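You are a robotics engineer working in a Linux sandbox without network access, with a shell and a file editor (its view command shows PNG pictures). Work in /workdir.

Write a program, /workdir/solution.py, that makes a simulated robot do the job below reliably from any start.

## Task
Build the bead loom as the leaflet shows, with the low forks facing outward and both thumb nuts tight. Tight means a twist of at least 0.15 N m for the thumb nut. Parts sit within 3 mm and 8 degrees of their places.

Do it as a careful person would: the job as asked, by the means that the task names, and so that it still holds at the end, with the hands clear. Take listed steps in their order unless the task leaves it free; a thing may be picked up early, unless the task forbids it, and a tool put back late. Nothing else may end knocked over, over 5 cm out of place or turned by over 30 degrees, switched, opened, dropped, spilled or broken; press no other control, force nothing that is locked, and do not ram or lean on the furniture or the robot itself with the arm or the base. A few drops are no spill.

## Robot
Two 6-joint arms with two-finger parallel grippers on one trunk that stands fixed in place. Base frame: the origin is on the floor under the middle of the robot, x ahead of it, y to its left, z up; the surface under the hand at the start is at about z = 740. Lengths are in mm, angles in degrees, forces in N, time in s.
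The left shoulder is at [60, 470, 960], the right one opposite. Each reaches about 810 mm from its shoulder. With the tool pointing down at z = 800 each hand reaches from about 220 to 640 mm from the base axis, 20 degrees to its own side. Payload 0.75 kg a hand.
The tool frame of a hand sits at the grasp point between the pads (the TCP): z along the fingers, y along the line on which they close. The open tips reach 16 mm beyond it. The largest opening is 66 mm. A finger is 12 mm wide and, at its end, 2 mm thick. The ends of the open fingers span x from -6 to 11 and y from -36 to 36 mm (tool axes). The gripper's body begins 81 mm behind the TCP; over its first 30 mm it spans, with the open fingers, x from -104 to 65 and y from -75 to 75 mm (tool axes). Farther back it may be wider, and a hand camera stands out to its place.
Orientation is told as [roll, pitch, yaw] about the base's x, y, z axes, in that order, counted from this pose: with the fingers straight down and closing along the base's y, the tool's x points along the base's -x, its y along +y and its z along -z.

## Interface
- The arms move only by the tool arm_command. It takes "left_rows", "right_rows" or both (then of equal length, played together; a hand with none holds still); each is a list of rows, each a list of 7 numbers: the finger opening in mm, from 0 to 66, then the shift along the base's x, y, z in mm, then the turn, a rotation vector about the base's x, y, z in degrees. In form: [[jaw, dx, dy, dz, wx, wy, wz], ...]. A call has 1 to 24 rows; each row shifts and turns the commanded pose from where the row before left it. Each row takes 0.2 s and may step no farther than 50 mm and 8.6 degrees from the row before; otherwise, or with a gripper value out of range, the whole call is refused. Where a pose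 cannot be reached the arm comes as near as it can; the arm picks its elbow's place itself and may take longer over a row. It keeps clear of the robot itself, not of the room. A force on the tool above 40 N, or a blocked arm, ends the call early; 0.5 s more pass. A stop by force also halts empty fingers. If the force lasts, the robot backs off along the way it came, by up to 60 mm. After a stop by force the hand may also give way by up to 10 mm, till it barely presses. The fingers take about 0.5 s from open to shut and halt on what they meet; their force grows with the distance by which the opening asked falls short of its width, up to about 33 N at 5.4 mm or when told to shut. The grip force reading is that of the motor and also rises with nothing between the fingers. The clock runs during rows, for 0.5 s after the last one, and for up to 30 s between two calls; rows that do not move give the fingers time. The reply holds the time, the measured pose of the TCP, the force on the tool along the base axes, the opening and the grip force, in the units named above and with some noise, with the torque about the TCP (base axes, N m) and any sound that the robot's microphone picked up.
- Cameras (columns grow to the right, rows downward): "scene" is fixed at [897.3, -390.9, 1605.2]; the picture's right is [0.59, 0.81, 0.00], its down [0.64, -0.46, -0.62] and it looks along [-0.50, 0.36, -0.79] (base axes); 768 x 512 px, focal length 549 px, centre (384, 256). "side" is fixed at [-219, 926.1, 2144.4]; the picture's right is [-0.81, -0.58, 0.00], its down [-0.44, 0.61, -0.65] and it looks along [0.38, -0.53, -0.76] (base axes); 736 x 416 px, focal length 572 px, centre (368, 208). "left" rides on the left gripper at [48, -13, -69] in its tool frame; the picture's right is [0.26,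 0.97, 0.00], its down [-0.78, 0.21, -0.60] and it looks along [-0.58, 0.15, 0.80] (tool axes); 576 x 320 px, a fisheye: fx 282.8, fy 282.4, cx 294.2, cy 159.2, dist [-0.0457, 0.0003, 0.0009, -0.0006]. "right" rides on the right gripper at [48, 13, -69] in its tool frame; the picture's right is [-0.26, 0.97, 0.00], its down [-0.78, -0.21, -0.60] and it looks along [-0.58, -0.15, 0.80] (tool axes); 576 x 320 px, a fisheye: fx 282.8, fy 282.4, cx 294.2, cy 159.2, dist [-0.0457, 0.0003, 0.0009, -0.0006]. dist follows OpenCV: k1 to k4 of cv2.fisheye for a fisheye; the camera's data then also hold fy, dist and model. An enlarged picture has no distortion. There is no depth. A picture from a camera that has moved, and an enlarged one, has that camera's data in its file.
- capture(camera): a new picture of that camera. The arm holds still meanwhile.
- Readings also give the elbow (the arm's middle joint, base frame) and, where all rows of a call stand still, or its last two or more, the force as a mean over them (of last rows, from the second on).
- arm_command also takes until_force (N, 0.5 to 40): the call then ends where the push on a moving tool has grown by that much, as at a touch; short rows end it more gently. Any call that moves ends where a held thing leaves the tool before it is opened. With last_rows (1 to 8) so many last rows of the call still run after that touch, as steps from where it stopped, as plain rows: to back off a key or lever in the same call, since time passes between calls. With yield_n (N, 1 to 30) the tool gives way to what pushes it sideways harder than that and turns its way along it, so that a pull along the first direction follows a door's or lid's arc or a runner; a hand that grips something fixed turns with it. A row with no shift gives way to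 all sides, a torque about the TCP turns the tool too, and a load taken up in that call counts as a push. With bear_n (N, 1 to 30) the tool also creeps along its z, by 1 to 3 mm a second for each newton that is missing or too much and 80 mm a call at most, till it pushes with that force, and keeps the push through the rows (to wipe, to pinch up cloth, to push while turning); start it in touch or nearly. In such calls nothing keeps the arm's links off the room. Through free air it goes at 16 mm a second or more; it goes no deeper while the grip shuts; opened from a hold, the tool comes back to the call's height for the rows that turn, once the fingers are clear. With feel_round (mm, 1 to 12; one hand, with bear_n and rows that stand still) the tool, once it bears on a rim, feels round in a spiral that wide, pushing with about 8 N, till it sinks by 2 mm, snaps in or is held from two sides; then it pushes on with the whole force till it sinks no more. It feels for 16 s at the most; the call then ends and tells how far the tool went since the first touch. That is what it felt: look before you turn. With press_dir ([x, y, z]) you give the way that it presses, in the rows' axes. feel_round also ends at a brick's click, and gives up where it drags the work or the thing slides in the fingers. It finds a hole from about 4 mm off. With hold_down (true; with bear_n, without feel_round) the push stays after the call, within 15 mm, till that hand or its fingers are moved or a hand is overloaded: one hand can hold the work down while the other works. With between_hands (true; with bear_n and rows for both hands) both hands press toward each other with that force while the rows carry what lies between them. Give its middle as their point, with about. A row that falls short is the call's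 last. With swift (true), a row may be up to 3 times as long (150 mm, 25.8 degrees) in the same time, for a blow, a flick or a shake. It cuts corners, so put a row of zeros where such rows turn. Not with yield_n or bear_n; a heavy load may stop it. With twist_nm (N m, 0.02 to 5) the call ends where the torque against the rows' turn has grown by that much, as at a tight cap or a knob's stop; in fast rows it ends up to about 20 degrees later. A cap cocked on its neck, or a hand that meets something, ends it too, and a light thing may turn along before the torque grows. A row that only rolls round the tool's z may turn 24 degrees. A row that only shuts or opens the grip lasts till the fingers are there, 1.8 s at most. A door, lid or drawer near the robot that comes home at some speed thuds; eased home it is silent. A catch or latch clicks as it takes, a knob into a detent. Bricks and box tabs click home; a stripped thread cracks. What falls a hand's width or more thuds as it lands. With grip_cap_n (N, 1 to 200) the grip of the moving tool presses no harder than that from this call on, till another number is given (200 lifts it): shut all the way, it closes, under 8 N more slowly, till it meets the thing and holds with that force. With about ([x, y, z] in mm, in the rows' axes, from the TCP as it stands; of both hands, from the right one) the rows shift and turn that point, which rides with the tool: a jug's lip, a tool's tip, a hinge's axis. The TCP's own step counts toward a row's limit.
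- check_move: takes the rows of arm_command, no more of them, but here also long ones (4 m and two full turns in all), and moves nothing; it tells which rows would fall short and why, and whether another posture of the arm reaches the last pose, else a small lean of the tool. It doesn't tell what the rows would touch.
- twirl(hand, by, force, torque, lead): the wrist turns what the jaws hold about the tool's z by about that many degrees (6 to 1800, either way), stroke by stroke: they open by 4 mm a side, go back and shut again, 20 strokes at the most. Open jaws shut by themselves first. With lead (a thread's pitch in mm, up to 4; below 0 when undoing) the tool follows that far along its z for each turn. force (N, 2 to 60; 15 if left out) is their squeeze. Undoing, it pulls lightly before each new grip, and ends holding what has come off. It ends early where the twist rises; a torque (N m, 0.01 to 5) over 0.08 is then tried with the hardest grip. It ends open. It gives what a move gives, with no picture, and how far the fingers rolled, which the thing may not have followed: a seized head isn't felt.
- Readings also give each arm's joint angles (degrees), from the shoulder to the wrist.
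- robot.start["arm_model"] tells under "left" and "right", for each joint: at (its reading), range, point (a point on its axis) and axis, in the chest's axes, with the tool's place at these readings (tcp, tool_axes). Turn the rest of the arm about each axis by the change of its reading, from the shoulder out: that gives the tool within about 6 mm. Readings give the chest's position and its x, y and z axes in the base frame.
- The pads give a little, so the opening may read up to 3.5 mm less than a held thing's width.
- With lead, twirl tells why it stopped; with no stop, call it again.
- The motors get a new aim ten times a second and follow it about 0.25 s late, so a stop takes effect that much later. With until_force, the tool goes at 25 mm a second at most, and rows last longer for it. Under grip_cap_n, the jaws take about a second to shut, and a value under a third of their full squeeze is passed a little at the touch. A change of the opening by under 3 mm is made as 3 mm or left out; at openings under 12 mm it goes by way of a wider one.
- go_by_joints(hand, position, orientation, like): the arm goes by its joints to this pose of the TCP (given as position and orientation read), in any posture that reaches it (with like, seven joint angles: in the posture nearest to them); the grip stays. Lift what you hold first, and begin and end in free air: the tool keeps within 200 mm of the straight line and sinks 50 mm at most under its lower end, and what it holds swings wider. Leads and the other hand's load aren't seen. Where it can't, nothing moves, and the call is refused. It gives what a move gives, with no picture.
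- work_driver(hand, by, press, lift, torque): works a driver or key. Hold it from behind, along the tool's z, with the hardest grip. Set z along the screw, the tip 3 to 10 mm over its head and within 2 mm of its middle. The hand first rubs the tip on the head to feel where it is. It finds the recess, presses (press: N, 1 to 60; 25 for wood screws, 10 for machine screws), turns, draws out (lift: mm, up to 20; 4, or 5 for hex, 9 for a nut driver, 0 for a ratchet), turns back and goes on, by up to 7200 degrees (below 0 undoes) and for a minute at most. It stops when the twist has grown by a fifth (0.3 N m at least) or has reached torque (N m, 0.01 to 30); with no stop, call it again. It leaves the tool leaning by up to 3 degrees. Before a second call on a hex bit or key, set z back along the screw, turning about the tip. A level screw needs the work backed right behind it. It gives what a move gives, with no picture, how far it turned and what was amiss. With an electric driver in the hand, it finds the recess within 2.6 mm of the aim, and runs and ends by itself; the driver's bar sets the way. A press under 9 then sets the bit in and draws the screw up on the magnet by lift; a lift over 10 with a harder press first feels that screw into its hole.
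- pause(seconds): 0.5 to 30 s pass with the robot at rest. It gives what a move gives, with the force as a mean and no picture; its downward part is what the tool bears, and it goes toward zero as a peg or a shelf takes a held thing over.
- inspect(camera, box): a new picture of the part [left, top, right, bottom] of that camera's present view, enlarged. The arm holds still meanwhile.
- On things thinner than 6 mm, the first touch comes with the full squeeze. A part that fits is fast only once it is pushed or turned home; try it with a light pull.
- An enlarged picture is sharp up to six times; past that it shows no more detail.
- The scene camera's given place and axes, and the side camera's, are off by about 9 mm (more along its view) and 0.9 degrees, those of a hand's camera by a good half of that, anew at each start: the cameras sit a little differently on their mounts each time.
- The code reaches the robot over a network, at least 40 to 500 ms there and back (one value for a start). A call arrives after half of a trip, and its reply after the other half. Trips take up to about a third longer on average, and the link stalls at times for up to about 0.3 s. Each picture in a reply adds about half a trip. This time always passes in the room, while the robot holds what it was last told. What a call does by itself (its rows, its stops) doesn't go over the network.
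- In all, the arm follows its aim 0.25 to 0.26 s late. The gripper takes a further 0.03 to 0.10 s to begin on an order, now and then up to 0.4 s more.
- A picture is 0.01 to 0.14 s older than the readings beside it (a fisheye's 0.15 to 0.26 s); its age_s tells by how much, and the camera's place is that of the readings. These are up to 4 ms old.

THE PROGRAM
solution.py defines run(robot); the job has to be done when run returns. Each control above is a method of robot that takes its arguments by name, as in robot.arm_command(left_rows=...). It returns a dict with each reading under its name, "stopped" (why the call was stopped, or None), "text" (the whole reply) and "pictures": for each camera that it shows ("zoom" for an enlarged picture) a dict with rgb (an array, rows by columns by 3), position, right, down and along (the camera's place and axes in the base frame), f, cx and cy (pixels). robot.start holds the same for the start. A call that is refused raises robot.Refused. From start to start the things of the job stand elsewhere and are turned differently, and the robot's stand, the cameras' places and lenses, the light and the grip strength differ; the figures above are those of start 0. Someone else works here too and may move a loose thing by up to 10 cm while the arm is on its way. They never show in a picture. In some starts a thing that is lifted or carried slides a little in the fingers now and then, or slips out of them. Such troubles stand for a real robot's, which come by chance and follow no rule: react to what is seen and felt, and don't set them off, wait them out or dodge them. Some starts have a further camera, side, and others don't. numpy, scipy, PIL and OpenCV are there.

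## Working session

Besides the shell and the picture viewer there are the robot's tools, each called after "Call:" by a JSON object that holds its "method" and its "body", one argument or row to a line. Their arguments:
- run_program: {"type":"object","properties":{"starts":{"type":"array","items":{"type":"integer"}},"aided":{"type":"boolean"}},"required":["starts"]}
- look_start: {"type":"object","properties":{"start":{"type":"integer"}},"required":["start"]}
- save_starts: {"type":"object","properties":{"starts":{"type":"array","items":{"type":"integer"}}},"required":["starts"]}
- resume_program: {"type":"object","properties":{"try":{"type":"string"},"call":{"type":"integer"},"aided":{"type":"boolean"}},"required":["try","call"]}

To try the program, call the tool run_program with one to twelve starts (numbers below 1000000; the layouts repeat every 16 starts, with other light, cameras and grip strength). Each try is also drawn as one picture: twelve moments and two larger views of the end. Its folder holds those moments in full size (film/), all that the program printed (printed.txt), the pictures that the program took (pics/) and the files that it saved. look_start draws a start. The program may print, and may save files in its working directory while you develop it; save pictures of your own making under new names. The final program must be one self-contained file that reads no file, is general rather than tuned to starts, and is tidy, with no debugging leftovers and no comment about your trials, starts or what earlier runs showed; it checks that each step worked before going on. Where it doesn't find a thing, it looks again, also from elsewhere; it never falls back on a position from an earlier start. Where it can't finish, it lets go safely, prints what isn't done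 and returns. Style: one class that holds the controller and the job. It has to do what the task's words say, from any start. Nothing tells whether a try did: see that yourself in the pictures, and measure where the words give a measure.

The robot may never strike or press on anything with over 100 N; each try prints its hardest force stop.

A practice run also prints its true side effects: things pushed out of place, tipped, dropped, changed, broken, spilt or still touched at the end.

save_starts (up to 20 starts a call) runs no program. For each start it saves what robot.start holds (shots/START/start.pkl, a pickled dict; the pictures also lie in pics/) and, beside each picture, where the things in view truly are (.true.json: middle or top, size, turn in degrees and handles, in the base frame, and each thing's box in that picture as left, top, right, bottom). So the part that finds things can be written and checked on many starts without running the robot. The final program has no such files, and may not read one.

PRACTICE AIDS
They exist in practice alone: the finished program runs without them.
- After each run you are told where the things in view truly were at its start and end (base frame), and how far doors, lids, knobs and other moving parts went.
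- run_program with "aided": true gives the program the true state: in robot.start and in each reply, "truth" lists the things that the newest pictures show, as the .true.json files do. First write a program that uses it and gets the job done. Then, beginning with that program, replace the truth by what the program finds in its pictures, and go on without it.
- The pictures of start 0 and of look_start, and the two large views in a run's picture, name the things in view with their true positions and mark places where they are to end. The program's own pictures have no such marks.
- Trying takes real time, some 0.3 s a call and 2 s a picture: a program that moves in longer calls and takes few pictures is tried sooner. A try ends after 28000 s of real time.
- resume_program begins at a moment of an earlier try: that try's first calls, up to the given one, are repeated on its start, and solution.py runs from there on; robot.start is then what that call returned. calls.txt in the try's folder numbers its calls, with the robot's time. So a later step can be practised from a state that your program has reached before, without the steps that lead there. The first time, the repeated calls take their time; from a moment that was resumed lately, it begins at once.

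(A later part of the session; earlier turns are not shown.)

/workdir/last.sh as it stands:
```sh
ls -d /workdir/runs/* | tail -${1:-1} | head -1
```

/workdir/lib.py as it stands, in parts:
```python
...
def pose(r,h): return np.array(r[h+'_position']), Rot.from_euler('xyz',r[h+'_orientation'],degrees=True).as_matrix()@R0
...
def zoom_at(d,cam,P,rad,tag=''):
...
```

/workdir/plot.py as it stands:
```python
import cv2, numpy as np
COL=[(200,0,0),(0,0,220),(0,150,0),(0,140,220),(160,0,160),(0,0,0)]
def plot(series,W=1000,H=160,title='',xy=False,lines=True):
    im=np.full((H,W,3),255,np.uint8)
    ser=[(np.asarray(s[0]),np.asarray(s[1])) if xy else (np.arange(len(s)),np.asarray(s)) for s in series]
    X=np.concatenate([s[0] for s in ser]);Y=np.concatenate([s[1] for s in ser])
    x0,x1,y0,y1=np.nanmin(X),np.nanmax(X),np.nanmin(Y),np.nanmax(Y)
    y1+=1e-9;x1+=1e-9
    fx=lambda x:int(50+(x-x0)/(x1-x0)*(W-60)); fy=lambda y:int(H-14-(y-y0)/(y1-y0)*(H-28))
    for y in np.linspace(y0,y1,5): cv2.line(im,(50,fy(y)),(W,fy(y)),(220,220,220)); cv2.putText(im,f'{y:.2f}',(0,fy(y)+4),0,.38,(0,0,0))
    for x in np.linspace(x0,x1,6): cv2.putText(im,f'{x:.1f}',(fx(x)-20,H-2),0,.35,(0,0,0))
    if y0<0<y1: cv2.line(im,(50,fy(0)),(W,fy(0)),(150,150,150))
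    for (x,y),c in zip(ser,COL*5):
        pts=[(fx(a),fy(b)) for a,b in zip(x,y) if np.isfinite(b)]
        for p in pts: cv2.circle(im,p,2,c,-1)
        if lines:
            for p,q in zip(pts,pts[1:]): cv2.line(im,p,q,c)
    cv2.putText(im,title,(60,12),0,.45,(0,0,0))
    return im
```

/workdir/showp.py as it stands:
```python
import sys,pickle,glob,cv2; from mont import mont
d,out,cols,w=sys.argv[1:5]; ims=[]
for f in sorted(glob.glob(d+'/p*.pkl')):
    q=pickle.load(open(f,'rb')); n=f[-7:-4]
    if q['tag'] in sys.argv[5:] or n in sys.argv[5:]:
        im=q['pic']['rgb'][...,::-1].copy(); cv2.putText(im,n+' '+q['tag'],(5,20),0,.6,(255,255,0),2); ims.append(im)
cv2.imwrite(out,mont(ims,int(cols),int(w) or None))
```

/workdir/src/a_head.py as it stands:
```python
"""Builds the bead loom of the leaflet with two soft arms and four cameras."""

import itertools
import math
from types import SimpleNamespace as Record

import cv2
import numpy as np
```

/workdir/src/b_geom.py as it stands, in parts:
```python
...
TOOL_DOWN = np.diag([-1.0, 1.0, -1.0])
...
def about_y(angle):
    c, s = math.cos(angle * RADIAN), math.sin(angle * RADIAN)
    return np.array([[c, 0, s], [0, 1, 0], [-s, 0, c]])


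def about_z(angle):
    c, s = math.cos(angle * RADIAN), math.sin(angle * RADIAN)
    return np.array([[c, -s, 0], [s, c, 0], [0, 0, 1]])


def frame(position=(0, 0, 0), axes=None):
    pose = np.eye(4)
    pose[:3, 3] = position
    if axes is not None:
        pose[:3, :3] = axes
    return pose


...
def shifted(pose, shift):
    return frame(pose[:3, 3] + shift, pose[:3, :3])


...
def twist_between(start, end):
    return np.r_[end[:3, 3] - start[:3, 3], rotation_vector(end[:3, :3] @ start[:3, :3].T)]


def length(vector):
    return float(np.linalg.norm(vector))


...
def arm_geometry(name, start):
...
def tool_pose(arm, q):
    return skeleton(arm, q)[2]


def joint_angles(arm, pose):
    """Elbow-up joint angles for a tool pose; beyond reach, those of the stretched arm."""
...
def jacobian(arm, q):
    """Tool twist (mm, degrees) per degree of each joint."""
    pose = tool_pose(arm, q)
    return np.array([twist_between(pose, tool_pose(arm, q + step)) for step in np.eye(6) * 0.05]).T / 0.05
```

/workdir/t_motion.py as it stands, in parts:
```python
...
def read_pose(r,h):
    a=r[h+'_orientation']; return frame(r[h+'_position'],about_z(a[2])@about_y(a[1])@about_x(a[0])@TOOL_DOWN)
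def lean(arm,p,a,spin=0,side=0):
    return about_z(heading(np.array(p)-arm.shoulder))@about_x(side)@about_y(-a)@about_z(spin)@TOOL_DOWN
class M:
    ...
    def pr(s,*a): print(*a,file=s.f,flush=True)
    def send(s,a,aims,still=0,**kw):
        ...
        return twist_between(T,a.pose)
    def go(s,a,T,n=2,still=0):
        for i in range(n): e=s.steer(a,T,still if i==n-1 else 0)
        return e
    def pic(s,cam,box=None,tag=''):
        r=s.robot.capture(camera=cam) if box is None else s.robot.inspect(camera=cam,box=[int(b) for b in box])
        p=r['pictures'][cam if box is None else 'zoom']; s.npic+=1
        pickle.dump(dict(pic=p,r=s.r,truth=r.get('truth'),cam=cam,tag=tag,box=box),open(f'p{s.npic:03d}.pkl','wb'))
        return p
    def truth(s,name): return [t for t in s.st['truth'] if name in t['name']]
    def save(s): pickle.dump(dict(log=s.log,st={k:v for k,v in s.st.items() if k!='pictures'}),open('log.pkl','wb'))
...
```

View /workdir/v/a.png

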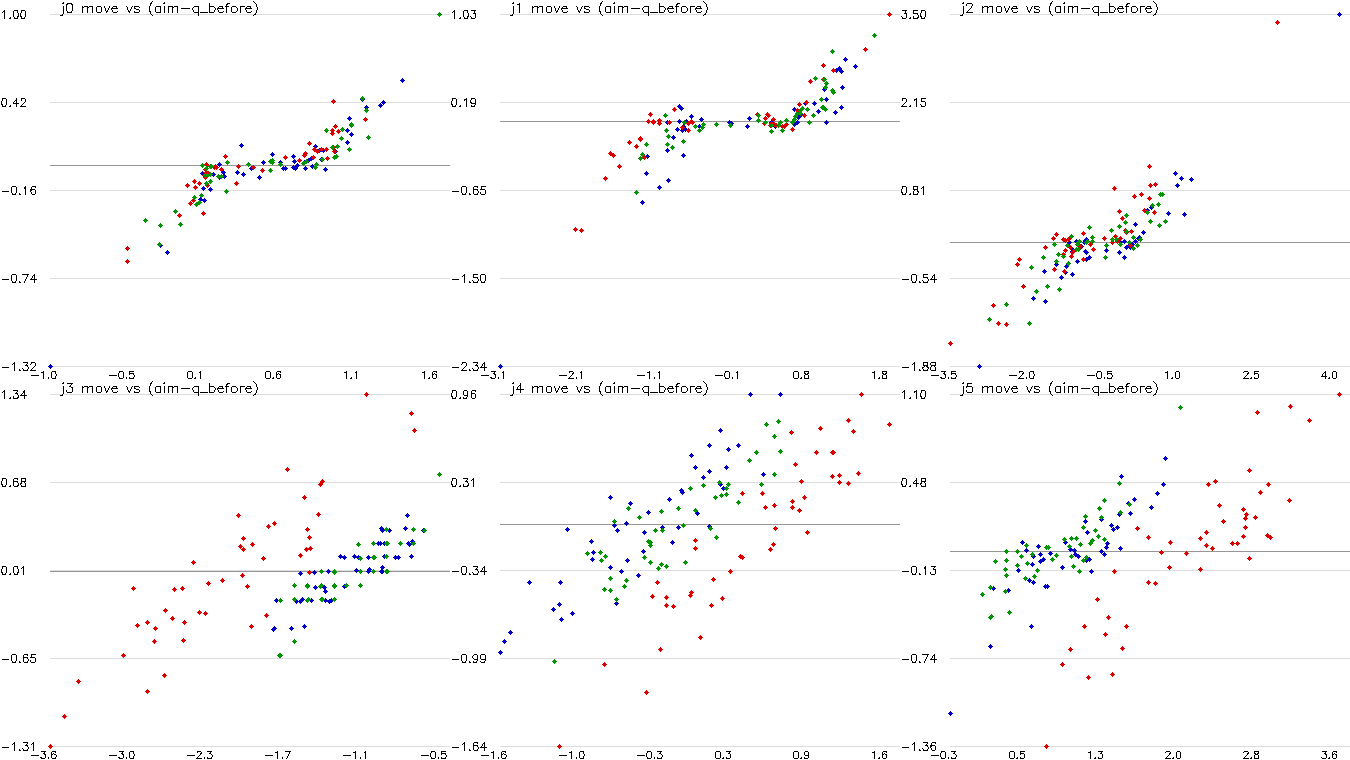

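```bash
cd /workdir; cat > solution.py <<'E'
import sys; sys.path.insert(0,'/workdir')
from t_motion import *
def run(robot):
    m=M(robot); L,R=m.arms['left'],m.arms['right']
    m.go(L,frame([300,450,1000],TOOL_DOWN),1)
    P=np.array([400,-150,880.]); m.go(R,frame(P,lean(R,P,10,0,0)),2)
    out=[]
    for row,n in (([0,0,0,0,.07,0],30),([0,0,0,0,-.23,0],20),([.3,0,0,0,0,0],50),([0,0,-.7,0,0,0],40),([0,1.3,0,0,0,0],30)):
        for k in range(n):
            r=robot.arm_command(right_rows=[[66]+row]); out.append(np.r_[row,r['right_position'],r['right_orientation'],r['right_force'],r['right_joint angles'],r['t']])
    np.save('o.npy',np.array(out))
E
```

```text
(no output)
```

Call:
{"method": "run_program", "body": {
  "starts": [0]
}}

```text
start 0: the program ran to its end; ended at 138 s after 173 calls; force stops 0; side effects: none; picture: runs/008_start0/film.png
truly, at the start (base frame, mm): loom base middle [461.0, -3.0, 773.0], turned 83.0 degrees; loom upright middle [519.0, 392.0, 790.0], turned -61.0 degrees; loom upright middle [457.0, 357.0, 790.0], turned -61.0 degrees; loom upright middle [566.0, 308.0, 790.0], turned -61.0 degrees; loom upright middle [503.0, 273.0, 790.0], turned -61.0 degrees; warp roller middle [518.0, -222.0, 761.0], turned -90.0 degrees; spring bar middle [518.0, -273.0, 759.0], turned -90.0 degrees; warp roller middle [518.0, -322.0, 761.0], turned -90.0 degrees; spring bar middle [518.0, -373.0, 759.0], turned -90.0 degrees; teal thread spool middle [373.0, 280.0, 758.0], turned 102.0 degrees; red thread spool middle [341.0, -236.0, 758.0], turned 41.0 degrees; bead cup middle [348.0, -462.0, 754.0], turned -54.0 degrees; thumb nut middle [357.0, 335.0, 746.0], turned 87.0 degrees; thumb nut middle [310.0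, -163.0, 746.0], turned -71.0 degrees; parts block middle [509.0, 336.0, 749.0], turned -61.0 degrees; bar cradle middle [518.0, -298.0, 751.0], turned -90.0 degrees
truly, at the end (base frame, mm): loom base middle [461.0, -3.0, 773.0], turned 83.0 degrees; loom upright middle [519.0, 392.0, 790.0], turned -61.0 degrees; loom upright middle [457.0, 357.0, 790.0], turned -61.0 degrees; loom upright middle [566.0, 308.0, 790.0], turned -61.0 degrees; loom upright middle [503.0, 273.0, 790.0], turned -61.0 degrees; warp roller middle [518.0, -222.0, 761.0], turned -90.0 degrees; spring bar middle [518.0, -273.0, 759.0], turned -90.0 degrees; warp roller middle [518.0, -322.0, 761.0], turned -90.0 degrees; spring bar middle [518.0, -373.0, 759.0], turned -90.0 degrees; teal thread spool middle [373.0, 280.0, 758.0], turned 102.0 degrees; red thread spool middle [341.0, -236.0, 758.0], turned 41.0 degrees; bead cup middle [348.0, -462.0, 754.0], turned -54.0 degrees; thumb nut middle [357.0, 335.0, 746.0], turned 87.0 degrees; thumb nut middle [310.0, -163.0, 746.0], turned -71.0 degrees; bar cradle middle [518.0, -298.0, 751.0], turned -90.0 degrees; parts block middle [509.0, 336.0, 749.0], turned -61.0 degrees
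```

```bash
cd /workdir; python3 - <<E
from plot import *
o=np.load('$(./last.sh)/o.npy'); c=np.cumsum(o[:,:6],0)
e=o[:,6:12]-o[0,6:12]-c
cv2.imwrite('v/a.png',np.vstack([plot([e[:,0],e[:,1],e[:,2]],1300,300,'pos err'),plot([e[:,3],e[:,4],e[:,5]],1300,300,'ori err'),plot([o[:,12],o[:,13],o[:,14]],1300,200,'F')]))
E
```

```text
(no output)
```

View /workdir/v/a.png

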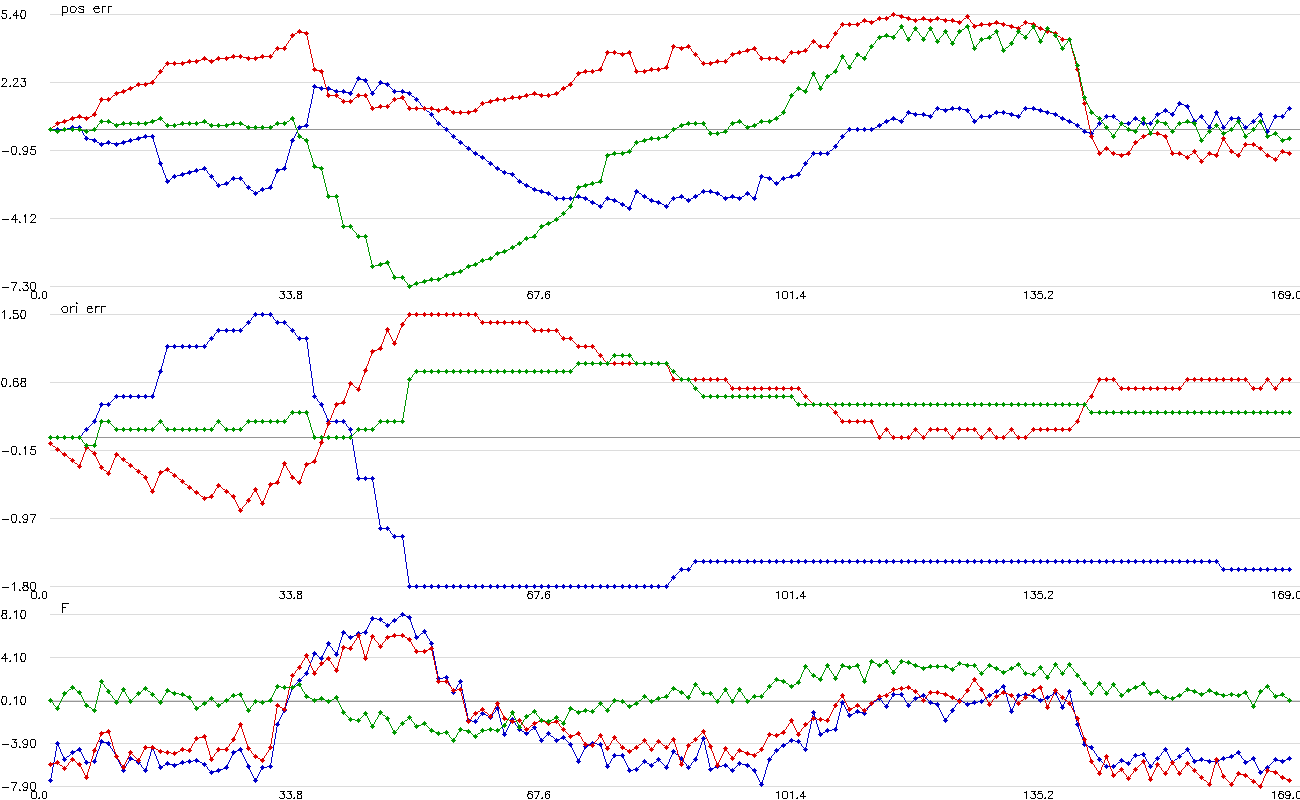

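```bash
cd /workdir; python3 - <<'E'
s=open('t_motion.py').read()
s=s.replace("    def go(s,a,T","""    def creep(s,a,p):
        J=jacobian(a,a.q); Ja=jacobian(a,a.aim); Ji=np.linalg.inv(Ja)[:,:3]
        want=p-a.pose[:3,3]; slack=a.aim-a.q-a.centre; d=np.zeros(3)
        for i in range(40):
            x=slack+Ji@d; mv=x-np.clip(x,-a.play,a.play)
            e=want-J[:3]@mv
            if length(e)<.2: break
            d+=e*.7
        T=shifted(tool_pose(a,a.aim),d); qb=a.q
        r=s.robot.arm_command(**{a.name+'_rows':[[float(a.jaw),*map(float,d),0,0,0]]})
        s.r=r; a.aim=joint_angles(a,T); a.pose=read_pose(r,a.name); a.q=joint_angles(a,a.pose)
        lag=a.aim-a.q; m=a.q-qb
        c=np.clip(a.centre,lag-a.play,lag+a.play)
        c=np.where(abs(m)>.08,lag-np.sign(m)*a.play,c)
        a.centre+=(c-a.centre)*s.gain
        s.log.append(dict(h=a.name,aim=a.aim,q=a.q,F=r[a.name+'_force'],M=r[a.name+'_moment'],t=r['t']))
        return a.pose[:3,3]-p
    def go(s,a,T""")
open('t_motion.py','w').write(s)
E
cat > solution.py <<'E'
import sys; sys.path.insert(0,'/workdir')
from t_motion import *
np.set_printoptions(precision=1)
def run(robot):
    m=M(robot); rng=np.random.default_rng(1); L,R=m.arms['left'],m.arms['right']
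    m.go(L,frame([300,450,1000],TOOL_DOWN),1)
    for g,pl in ((.5,[.27,.6,.25,.05,.05,.2]),(.7,[.15,.35,.15,.03,.03,.1])):
      m.gain=g; R.play=np.array(pl)
      for P,a,side in (([400,-150,880],0,0),([430,90,880],35,-20),([330,-50,880],0,0),([440,-70,880],0,0)):
        P=np.array(P,float); Rr=lean(R,P,a,0,side)
        m.go(R,frame(P+[0,0,40],Rr),1);m.go(R,frame(P+[0,0,20],Rr),1)
        for k in range(2):
            P=P+np.r_[rng.normal(size=2)*2,0]
            es=np.array([m.creep(R,P+[0,0,z]) for z in np.arange(14,0,-1.5)]); P[2]-=15
            m.pr(g,'lat',np.linalg.norm(es[:,:2],axis=1),'z',es[:,2])
        P[2]+=16; P=P+np.r_[rng.normal(size=2)*2,0]
        es=np.array([m.creep(R,P) for z in range(8)]); m.pr('hold',np.linalg.norm(es,axis=1))
    m.save()
E
```

```text
(no output)
```

Call:
{"method": "run_program", "body": {
  "starts": [5]
}}

```text
start 5: the program ran to its end; ended at 241 s after 241 calls; force stops 0; side effects: none; picture: runs/009_start5/film.png
truly, at the start (base frame, mm): loom base middle [514.0, -53.0, 773.0], turned -104.0 degrees; loom upright middle [647.0, 315.0, 790.0], turned -92.0 degrees; loom upright middle [576.0, 318.0, 790.0], turned -92.0 degrees; loom upright middle [643.0, 219.0, 790.0], turned -92.0 degrees; loom upright middle [571.0, 223.0, 790.0], turned -92.0 degrees; warp roller middle [564.0, -296.0, 761.0], turned -96.0 degrees; spring bar middle [558.0, -346.0, 759.0], turned -96.0 degrees; warp roller middle [553.0, -396.0, 761.0], turned -96.0 degrees; spring bar middle [547.0, -446.0, 759.0], turned -96.0 degrees; teal thread spool middle [307.0, 24.0, 758.0], turned 90.0 degrees; red thread spool middle [305.0, -122.0, 758.0], turned -143.0 degrees; bead cup middle [373.0,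 -320.0, 754.0], turned -97.0 degrees; thumb nut middle [295.0, 299.0, 746.0], turned -31.0 degrees; thumb nut middle [303.0, -343.0, 746.0], turned 24.0 degrees; parts block middle [610.0, 273.0, 749.0], turned -92.0 degrees
truly, at the end (base frame, mm): loom base middle [514.0, -53.0, 773.0], turned -104.0 degrees; loom upright middle [647.0, 315.0, 790.0], turned -92.0 degrees; loom upright middle [576.0, 318.0, 790.0], turned -92.0 degrees; loom upright middle [643.0, 219.0, 790.0], turned -92.0 degrees; loom upright middle [571.0, 223.0, 790.0], turned -92.0 degrees; warp roller middle [564.0, -296.0, 761.0], turned -96.0 degrees; spring bar middle [558.0, -346.0, 759.0], turned -96.0 degrees; warp roller middle [553.0, -396.0, 761.0], turned -96.0 degrees; spring bar middle [547.0, -446.0, 759.0], turned -96.0 degrees; teal thread spool middle [307.0, 24.0, 758.0], turned 90.0 degrees; red thread spool middle [305.0, -122.0, 758.0], turned -143.0 degrees; bead cup middle [373.0, -320.0, 754.0], turned -97.0 degrees; thumb nut middle [295.0, 299.0, 746.0], turned -31.0 degrees; thumb nut middle [303.0, -343.0, 746.0], turned 24.0 degrees; bar cradle middle [556.0, -372.0, 751.0], turned -96.0 degrees; leaflet middle [815.0, -36.0, 873.0], turned -89.0 degrees
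```

```bash
cd /workdir; d=$(./last.sh); cat $d/log.txt
```

```text
0.5 lat [1.  0.4 0.8 0.7 0.6 1.3 0.8 0.1 0.2 0.5] z [-0.3 -0.4  0.3 -0.2  0.3 -0.3  0.  -0.4 -0.3  0.3]
0.5 lat [0.3 0.8 0.5 0.2 0.1 0.4 1.3 1.6 1.9 1.4] z [-0.4  0.3  0.  -0.9  0.4 -0.1 -1.  -0.5 -1.5 -0.8]
hold [1.4 1.  0.4 0.6 0.6 0.7 0.8 0.2]
0.5 lat [2.  0.8 0.2 1.2 0.9 1.5 0.8 1.1 1.8 1.3] z [ 0.7 -1.3 -0.8  1.6  3.   0.4  1.6 -1.8 -3.6 -2.3]
0.5 lat [0.3 0.6 1.9 1.1 0.2 1.  0.4 0.6 2.7 1.5] z [-0.4  1.3  3.4  2.3  0.7  1.6  0.1 -1.3 -3.5 -1.8]
hold [1.5 2.  2.4 3.4 2.5 1.7 0.9 0.6]
0.5 lat [3.2 0.8 1.7 0.7 1.1 1.  0.6 0.6 0.2 0.4] z [0.5 0.6 1.8 0.8 2.1 1.3 0.2 0.2 1.2 1.2]
0.5 lat [0.5 0.3 0.3 0.8 2.3 0.7 0.1 1.1 1.4 1.2] z [ 1.  -0.3  0.  -0.3 -3.2 -0.3 -0.4  1.3  0.7  1.4]
hold [0.7 0.4 0.3 0.4 0.8 1.3 2.3 2. ]
0.5 lat [0.9 1.5 1.  1.5 1.9 0.9 1.7 0.5 0.5 0.4] z [ 5.9 -0.5  0.9 -2.7 -1.1  1.9  2.6  0.5  0.7 -0.5]
0.5 lat [0.4 0.8 0.6 1.1 0.7 1.1 1.  1.4 1.1 1.2] z [ 0.6  1.6 -0.1  1.2  0.8 -0.5  0.8  1.1  0.3  0.8]
hold [1.  1.1 0.2 0.3 0.3 0.3 0.5 0.5]
0.7 lat [1.8 1.1 1.1 0.3 0.5 0.4 0.9 1.2 1.5 1.5] z [-0.6 -1.  -0.1 -0.1 -0.4 -0.9 -2.5 -1.2 -1.6 -0.6]
0.7 lat [1.  0.7 0.5 2.1 2.5 0.5 0.5 0.9 0.5 0.4] z [-0.3 -0.7  0.1  1.6  2.1  0.7  0.3  1.1 -0.1  0.3]
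hold [3.  0.6 0.5 0.5 0.4 0.4 0.5 0.5]
0.7 lat [1.8 2.5 2.1 1.8 1.8 1.6 1.3 0.  0.5 0.8] z [-5.3 -4.6 -1.1  2.7  1.4  3.6  2.1 -0.5  1.1  0.3]
0.7 lat [4.1 0.8 0.4 0.8 2.1 1.1 1.3 1.3 1.1 0.8] z [-5.7 -1.2  0.5  2.   2.7  0.  -1.2 -1.  -0.8 -1.3]
hold [2.9 1.5 1.6 1.5 0.7 0.2 0.4 2. ]
0.7 lat [0.8 0.7 0.9 0.7 1.3 1.  0.3 1.2 0.4 0.1] z [ 2.5  2.9  2.5  0.3 -1.  -1.2 -0.1  1.5  0.6  0.5]
0.7 lat [1.1 0.2 0.9 1.3 1.6 1.5 0.5 0.1 1.4 2. ] z [ 0.4  0.2 -0.8 -1.  -0.7 -0.6 -1.2 -0.1  1.3  1.9]
hold [2.5 2.2 3.  4.  2.4 1.8 1.6 2.2]
0.7 lat [3.1 1.7 0.7 0.6 0.8 0.5 1.1 1.7 0.3 3.2] z [-1.8 -2.6 -1.3  0.2  1.  -0.4 -2.2 -0.7  4.1  4.5]
0.7 lat [0.6 0.6 0.7 1.2 0.8 0.8 1.1 0.7 0.2 0.1] z [ 0.8  0.8 -1.  -1.8 -0.5  0.4 -0.8 -1.1 -1.4  0.1]
hold [0.8 1.5 1.6 1.6 1.6 1.6 1.3 2.4]
```

```bash
cd /workdir; cat > an4.py <<'E'
import sys; from t_motion import *; from plot import *
L=pickle.load(open(sys.argv[1]+'/log.pkl','rb'))
l=[x for x in L['log'] if x['h']=='right']
aim=np.array([x['aim'] for x in l]); q=np.array([x['q'] for x in l]); F=np.array([x['F'] for x in l]);M=np.array([x['M'] for x in l])
arm=arm_geometry('right',L['st'])
tau=np.array([(jacobian(arm,a)[:3]/RADIAN/1000).T@f+jacobian(arm,a)[3:].T@m for a,f,m in zip(q,F,M)])
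a,b=int(sys.argv[2]),int(sys.argv[3])
cv2.imwrite('v/a.png',np.vstack([np.hstack([plot([aim[a:b,j],q[a:b,j]],800,170,f'j{j} aim(blue) q(red)'),plot([(aim-q)[a:b,j],-tau[a:b,j]/[.7,1.6,2.9,.6,.6,.26][j]],600,170,'lag, tau/k')]) for j in range(6)]))
E
python3 an4.py $(./last.sh) 32 60
```

```text
(no output)
```

View /workdir/v/a.png

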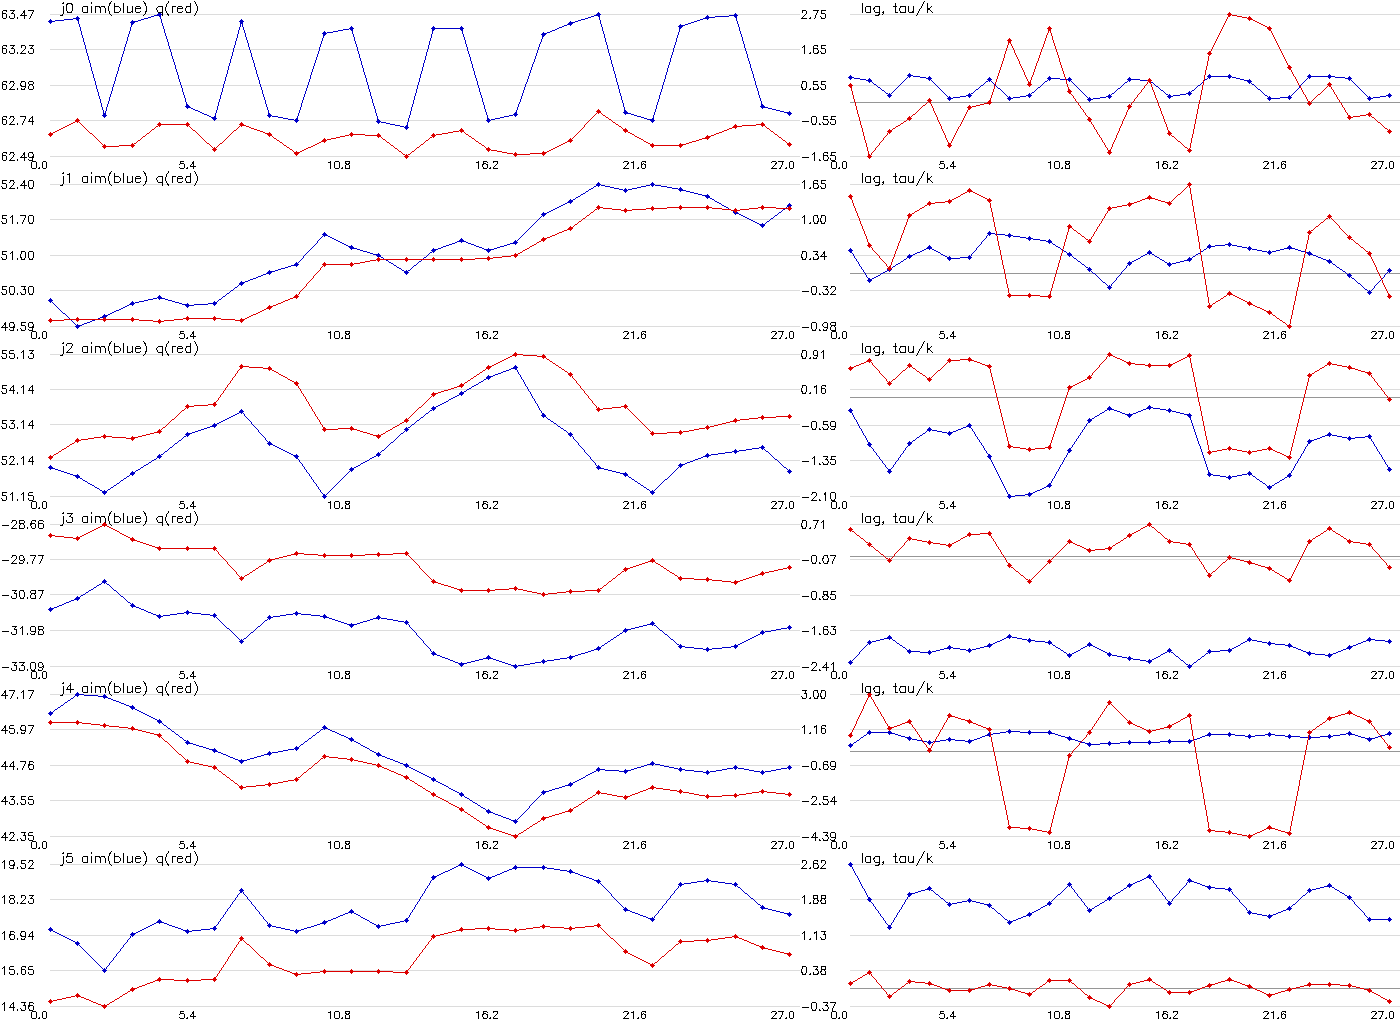

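```bash
cd /workdir; python3 - <<'E'
s=open('t_motion.py').read()
s=s.replace("    def go(s,a,T","""    def sink(s,a,p,dz,g):
        J=jacobian(a,a.q); dq=np.linalg.solve(J,[0,0,-dz,0,0,0])
        e=(p-a.pose[:3,3])[:2]
        dq[3:5]+=np.linalg.solve(J[:2,3:5],e*g)
        c=a.centre.copy(); s.send(a,[a.aim+dq]); a.centre+=(c-a.centre)*.6
        return a.pose[:3,3]-p
    def go(s,a,T""")
open('t_motion.py','w').write(s)
E
cat > solution.py <<'E'
import sys; sys.path.insert(0,'/workdir')
from t_motion import *
np.set_printoptions(precision=1)
def run(robot):
    m=M(robot); rng=np.random.default_rng(1); L,R=m.arms['left'],m.arms['right']
    m.go(L,frame([300,450,1000],TOOL_DOWN),1)
    R.play=np.array([.3,.7,.4,.05,.05,.25])
    for g,dz in ((.6,1.5),(.6,2.5),(0,1.5)):
      for P,a,side in (([400,-150,880],0,0),([430,90,880],35,-20),([330,-50,880],0,0),([440,-70,880],0,0)):
        P=np.array(P,float); Rr=lean(R,P,a,0,side)
        m.go(R,frame(P+[0,0,50],Rr),1)
        for k in range(2):
            P=P+np.r_[rng.normal(size=2)*2,0]
            m.go(R,frame(P+[0,0,35],Rr),1);e0=m.go(R,frame(P+[0,0,20],Rr),1)
            es=np.array([m.sink(R,P,dz,g) for z in range(8)])
            m.pr(g,dz,e0[:3],'lat',np.linalg.norm(es[:,:2],axis=1),'dz',np.diff(es[:,2]),twist_between(frame(P,Rr),R.pose)[3:])
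    m.save()
E
```

```text
(no output)
```

Call:
{"method": "run_program", "body": {
  "starts": [5]
}}

```text
start 5: the program ran to its end; ended at 258 s after 253 calls; force stops 0; side effects: none; picture: runs/010_start5/film.png
truly, at the start (base frame, mm): loom base middle [514.0, -53.0, 773.0], turned -104.0 degrees; loom upright middle [647.0, 315.0, 790.0], turned -92.0 degrees; loom upright middle [576.0, 318.0, 790.0], turned -92.0 degrees; loom upright middle [643.0, 219.0, 790.0], turned -92.0 degrees; loom upright middle [571.0, 223.0, 790.0], turned -92.0 degrees; warp roller middle [564.0, -296.0, 761.0], turned -96.0 degrees; spring bar middle [558.0, -346.0, 759.0], turned -96.0 degrees; warp roller middle [553.0, -396.0, 761.0], turned -96.0 degrees; spring bar middle [547.0, -446.0, 759.0], turned -96.0 degrees; teal thread spool middle [307.0, 24.0, 758.0], turned 90.0 degrees; red thread spool middle [305.0, -122.0, 758.0], turned -143.0 degrees; bead cup middle [373.0, -320.0, 754.0], turned -97.0 degrees; thumb nut middle [295.0, 299.0, 746.0], turned -31.0 degrees; thumb nut middle [303.0, -343.0, 746.0], turned 24.0 degrees; parts block middle [610.0, 273.0, 749.0], turned -92.0 degrees
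truly, at the end (base frame, mm): loom base middle [514.0, -53.0, 773.0], turned -104.0 degrees; loom upright middle [647.0, 315.0, 790.0], turned -92.0 degrees; loom upright middle [576.0, 318.0, 790.0], turned -92.0 degrees; loom upright middle [643.0, 219.0, 790.0], turned -92.0 degrees; loom upright middle [571.0, 223.0, 790.0], turned -92.0 degrees; warp roller middle [564.0, -296.0, 761.0], turned -96.0 degrees; spring bar middle [558.0, -346.0, 759.0], turned -96.0 degrees; warp roller middle [553.0, -396.0, 761.0], turned -96.0 degrees; spring bar middle [547.0, -446.0, 759.0], turned -96.0 degrees; teal thread spool middle [307.0, 24.0, 758.0], turned 90.0 degrees; red thread spool middle [305.0, -122.0, 758.0], turned -143.0 degrees; bead cup middle [373.0, -320.0, 754.0], turned -97.0 degrees; thumb nut middle [295.0, 299.0, 746.0], turned -31.0 degrees; thumb nut middle [303.0, -343.0, 746.0], turned 24.0 degrees; bar cradle middle [556.0, -372.0, 751.0], turned -96.0 degrees; leaflet middle [815.0, -36.0, 873.0], turned -89.0 degrees
```

```bash
cd /workdir; d=$(./last.sh); cat $d/log.txt
```

```text
0.6 1.5 [1.2 0.8 1.5] lat [1.1 1.8 1.8 1.6 2.  0.3 0.4 0.3] dz [-3.1 -2.4 -1.2 -0.3 -1.6 -1.3 -0.5] [ 0.4  0.5 -1.2]
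0.6 1.5 [ 0.2 -1.   2. ] lat [0.8 1.  0.8 1.3 0.9 0.7 0.4 1.2] dz [-2.3 -1.4 -1.5 -0.9 -1.3 -1.2 -1. ] [ 0.2 -0.1 -0.2]
0.6 1.5 [-1.6  2.4  2.4] lat [1.5 1.9 0.5 0.1 0.1 0.6 0.5 0.4] dz [-4.8  0.8  0.3 -0.1 -3.  -0.4 -0.6] [-0.8 -1.2  0.6]
0.6 1.5 [-1.4 -0.8  0.4] lat [2.2 0.6 0.6 1.2 0.8 1.4 1.  1. ] dz [ 0.7 -0.2 -2.4 -1.6  0.1 -1.1 -0.3] [ 0.1 -1.   0.4]
0.6 1.5 [-1.9  0.6 -1.2] lat [1.2 1.1 1.2 0.9 1.1 0.4 0.8 0.2] dz [-1.1 -2.5 -0.3 -0.6 -2.6 -1.7 -2. ] [-0.6 -0.3  0.6]
0.6 1.5 [0.  0.4 2.5] lat [0.7 0.6 0.8 0.7 1.5 0.2 0.4 0.6] dz [-1.8 -1.4 -1.8 -3.3 -4.6 -0.1 -0.5] [ 0.  -0.4  0.1]
0.6 1.5 [-0.  -1.3 -0.3] lat [1.1 1.1 1.  1.5 1.2 1.2 1.3 0.3] dz [-0.2 -0.8 -1.  -3.8 -0.3  0.  -2.1] [ 0.8  0.5 -0.3]
0.6 1.5 [0.6 0.6 3.2] lat [0.1 0.5 0.1 0.5 0.1 0.4 0.6 0.2] dz [-2.8 -0.2 -1.8 -0.3 -1.3 -1.1 -1.8] [-0.1 -0.4  0. ]
0.6 2.5 [-0.9 -0.6 -0.1] lat [0.7 0.7 0.6 1.  1.  1.3 0.4 0.8] dz [-2.9 -2.2 -2.3 -1.7 -3.8 -0.8 -1.9] [ 0.4 -0.   0.1]
0.6 2.5 [ 0.3 -1.1  1.1] lat [0.3 0.2 1.  0.7 0.4 0.2 0.5 0.7] dz [-3.  -0.9 -3.1 -2.  -2.9 -3.2 -1.5] [ 0.1  0.1 -0.2]
0.6 2.5 [-2.3  3.3  2.8] lat [1.9 1.8 0.2 0.4 0.4 0.1 0.2 0.5] dz [-1.  -1.9 -2.8 -5.4 -1.4 -4.4 -2. ] [-0.9 -1.2  0.1]
0.6 2.5 [-0.1 -1.3 -1.3] lat [0.5 2.4 2.  0.8 0.9 0.4 1.3 1.9] dz [ 1.8 -1.5 -2.4 -2.8 -3.9 -3.7 -4.4] [-0.4  0.8 -0.6]
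0.6 2.5 [-0.8  0.3 -0.4] lat [0.8 0.9 1.  1.1 0.5 0.5 0.1 0.3] dz [-1.8 -4.2 -1.7 -2.8 -2.5 -1.7 -2.1] [ 0.3 -0.4  0.4]
0.6 2.5 [0.1 0.9 2.8] lat [0.7 0.6 0.8 0.4 0.4 0.6 0.6 0.5] dz [-2.1 -1.9 -2.3 -2.8 -3.1 -3.2 -2.2] [-0.1 -0.1 -0.3]
0.6 2.5 [ 1.4 -3.8 -3.9] lat [2.5 1.5 1.4 1.1 0.5 0.7 0.6 0.3] dz [-0.5 -1.  -5.2 -0.1 -1.9 -2.3 -2.5] [ 1.1  0.6 -0.3]
0.6 2.5 [-0.1 -0.1  2. ] lat [0.4 0.3 1.  0.3 0.8 0.7 1.2 0.9] dz [-0.6 -1.7 -4.2 -0.8 -2.7 -4.9 -0.8] [-0.2  0.1 -0.1]
0 1.5 [ 0.4  0.3 -1.9] lat [0.6 0.8 0.7 1.3 0.8 0.3 0.5 0.7] dz [-1.5 -1.4 -1.8 -1.  -2.1 -0.9 -1.8] [-0.1 -0.1  0.2]
0 1.5 [ 0.5 -0.1  0.2] lat [0.3 1.  1.1 1.  1.2 1.2 1.5 1.6] dz [-1.9 -0.4 -1.5 -1.1 -0.8 -1.9 -1.1] [-0.1 -0.4 -0.1]
0 1.5 [-1.4  2.2 -0.1] lat [3.2 3.  2.9 3.1 3.3 3.3 3.3 3.7] dz [-2.1 -1.1 -0.7 -1.1 -1.6 -1.4 -1.7] [-0.1 -0.6 -0. ]
0 1.5 [ 1.5 -0.4  6.2] lat [1.6 1.4 1.4 1.1 1.  1.4 1.2 1.1] dz [-0.4 -2.1 -0.1 -2.3 -0.1 -2.6 -0.4] [ 0.2 -0.1 -0.2]
0 1.5 [-0.2 -0.3  0.2] lat [0.1 0.1 0.4 0.6 0.2 0.8 1.  0.4] dz [-1.  -1.6 -1.3 -0.9 -2.4 -0.3 -1.6] [ 0.1  0.2 -0.1]
0 1.5 [-0.1 -0.8  3.3] lat [1.3 1.5 1.9 2.1 2.5 2.4 2.3 2.3] dz [-1.9 -2.1 -1.8 -1.9 -1.5 -1.3 -1. ] [ 0.  -0.1  0.1]
0 1.5 [ 1.2 -4.3 -3.5] lat [4.8 4.5 4.6 4.6 4.1 4.4 4.4 4.2] dz [ 0.1 -1.3  0.1 -0.1 -2.4  0.  -0.1] [ 0.1  0.2 -0.4]
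0 1.5 [1.1 0.3 4.6] lat [1.5 1.5 1.7 1.8 1.7 1.8 2.  2.2] dz [-1.9 -3.5 -0.3 -0.2 -2.  -1.5 -2.3] [-0.1 -0.1  0.2]
```

```bash
cd /workdir
cat > solution.py <<'E'
import sys; sys.path.insert(0,'/workdir')
from t_motion import *
from lib import zoom_at
np.set_printoptions(precision=1)
def run(robot):
    m=M(robot); rng=np.random.default_rng(0); A=m.arms
    park={'left':[300,450,1000],'right':[300,-450,1000]}
    def T(n,i=0): return np.array(m.truth(n)[i]['centre'])
    def ok(a,P):
        q=joint_angles(a,P); return (q>a.limits[0]+6).all() and (q<a.limits[1]-6).all() and q[2]>28 and q[4]>12
    def go(a,P,n=1,still=2):
        if not ok(a,P): m.pr('unreachable',joint_angles(a,P)); return False
        m.go(a,P,n,still); return True
    def view(h,P,R,dist,rad,tag):
        p=np.array(P)-R[:,2]*dist
        if go(A[h],frame(p+[0,0,50],R),1,0) and go(A[h],frame(p,R)): zoom_at(m,h,P,rad,tag); go(A[h],frame(p+[0,0,50],R),1,0)
    for h in A: go(A[h],frame(park[h],TOOL_DOWN))
    for h,s in (('right',-1),('left',1)):
        a=A[h]
        for j in (66,45,24,12,0):
            a.jaw=j; m.send(a,[a.aim],3); m.pic(h,[100,0,476,320],f'jaw{j}')
        a.jaw=66; k=0
        while k<26:
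            P=np.array([rng.uniform(380,500),s*rng.uniform(-60,110),758]); an=rng.uniform(0,45) if k%2 else rng.uniform(0,15)
            R=lean(a,P,an,spin=rng.uniform(-90,90) if k%3 else rng.uniform(-150,150),side=rng.uniform(-15,15))
            G=frame(P-R[:,2]*rng.uniform(150,200),R)
            if not ok(a,G): continue
            go(a,G); m.pic(h,[60,0,516,320],'post'); k+=1
        go(a,frame(park[h],TOOL_DOWN))
        if h=='right':
            for n,i in (('red',0),('nut',1),('cup',0)):
                P=T(n,i)
                for an in (0,-35): view(h,P,lean(a,P,0,0,an),70,32,n)
            for n,i in (('roller',1),('bar',0)):
                P=T(n,i)
                view(h,P,about_z(90)@TOOL_DOWN,100,75,n)
                view(h,P,about_y(-35)@TOOL_DOWN,110,75,n)
            view(h,T('cradle'),TOOL_DOWN,200,130,'cradle')
            go(a,frame(park[h],TOOL_DOWN))
        else:
            P=T('upright',1)
            view(h,P,about_z(29)@about_y(-50)@TOOL_DOWN,90,62,'up_side')
            view(h,T('block'),TOOL_DOWN,200,130,'block')
            P=T('upright',1)+[0,0,12]; R=about_z(-61)@TOOL_DOWN
            a.jaw=40; go(a,frame(P+[0,0,100],R),2);go(a,frame(P+[0,0,50],R),2); go(a,frame(P,R),3)
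            a.jaw=0; m.send(a,[a.aim],3); m.pic(h,[130,0,450,320],'grip')
            for z in (10,20,40,110): go(a,frame(P+[0,0,z],R),1,0)
            go(a,frame([380,60,900],about_z(-50)@TOOL_DOWN),2)
            b=A['right']
            for k in range(2):
                P=np.array([380,60,885]); R=about_z(40)@about_y(-54)@TOOL_DOWN
                go(b,frame(P-R@np.array([-40,0,80]),R),2); zoom_at(m,'right',P,62,'held'); zoom_at(m,'scene',P,70,'held')
                if k==0: go(a,frame([380,60,900],about_z(10)@TOOL_DOWN),2)
            zoom_at(m,'right',P+[0,0,50],110,'hand')
            a.jaw=0; go(a,frame([380,60,900],about_z(40)@TOOL_DOWN),2); zoom_at(m,'right',P+[0,0,50],110,'hand')
            go(a,frame([380,60,900],about_z(-50)@TOOL_DOWN),2); zoom_at(m,'right',P+[0,0,50],110,'hand')
    m.save()
E
```

```text
(no output)
```

Call:
{"method": "run_program", "body": {
  "starts": [0],
  "aided": true
}}

```text
start 0: the program ran to its end; ended at 320 s after 217 calls; force stops 0; side effects: w loom upright is still touched; picture: runs/011_start0/film.png
truly, at the start (base frame, mm): loom base middle [461.0, -3.0, 773.0], turned 83.0 degrees; loom upright middle [519.0, 392.0, 790.0], turned -61.0 degrees; loom upright middle [457.0, 357.0, 790.0], turned -61.0 degrees; loom upright middle [566.0, 308.0, 790.0], turned -61.0 degrees; loom upright middle [503.0, 273.0, 790.0], turned -61.0 degrees; warp roller middle [518.0, -222.0, 761.0], turned -90.0 degrees; spring bar middle [518.0, -273.0, 759.0], turned -90.0 degrees; warp roller middle [518.0, -322.0, 761.0], turned -90.0 degrees; spring bar middle [518.0, -373.0, 759.0], turned -90.0 degrees; teal thread spool middle [373.0, 280.0, 758.0], turned 102.0 degrees; red thread spool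 middle [341.0, -236.0, 758.0], turned 41.0 degrees; bead cup middle [348.0, -462.0, 754.0], turned -54.0 degrees; thumb nut middle [357.0, 335.0, 746.0], turned 87.0 degrees; thumb nut middle [310.0, -163.0, 746.0], turned -71.0 degrees; parts block middle [509.0, 336.0, 749.0], turned -61.0 degrees; bar cradle middle [518.0, -298.0, 751.0], turned -90.0 degrees
truly, at the end (base frame, mm): loom base middle [461.0, -3.0, 773.0], turned 83.0 degrees; loom upright middle [520.0, 392.0, 790.0], turned -61.0 degrees; loom upright middle [377.0, 58.0, 889.0], turned -50.0 degrees; loom upright middle [566.0, 308.0, 790.0], turned -61.0 degrees; loom upright middle [503.0, 273.0, 790.0], turned -61.0 degrees; warp roller middle [518.0, -222.0, 761.0], turned -90.0 degrees; spring bar middle [518.0, -273.0, 759.0], turned -90.0 degrees; warp roller middle [518.0, -322.0, 761.0], turned -90.0 degrees; spring bar middle [518.0, -373.0, 759.0], turned -90.0 degrees; teal thread spool middle [373.0, 280.0, 758.0], turned 102.0 degrees; red thread spool middle [341.0, -236.0, 758.0], turned 41.0 degrees; bead cup middle [348.0, -462.0, 754.0], turned -54.0 degrees; thumb nut middle [357.0, 335.0, 746.0], turned 87.0 degrees; thumb nut middle [310.0, -163.0, 746.0], turned -71.0 degrees; parts block middle [509.0, 336.0, 749.0], turned -61.0 degrees; leaflet middle [756.0, 28.0, 873.0], turned -88.0 degrees
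```

```bash
cd /workdir; d=$(./last.sh); cat $d/log.txt | cut -c1-250; python3 showp.py $d v/a.png 4 450 red nut cup roller bar cradle up_side;  python3 showp.py $d v/b.png 4 450 held hand grip
```

```text
(no output)
```

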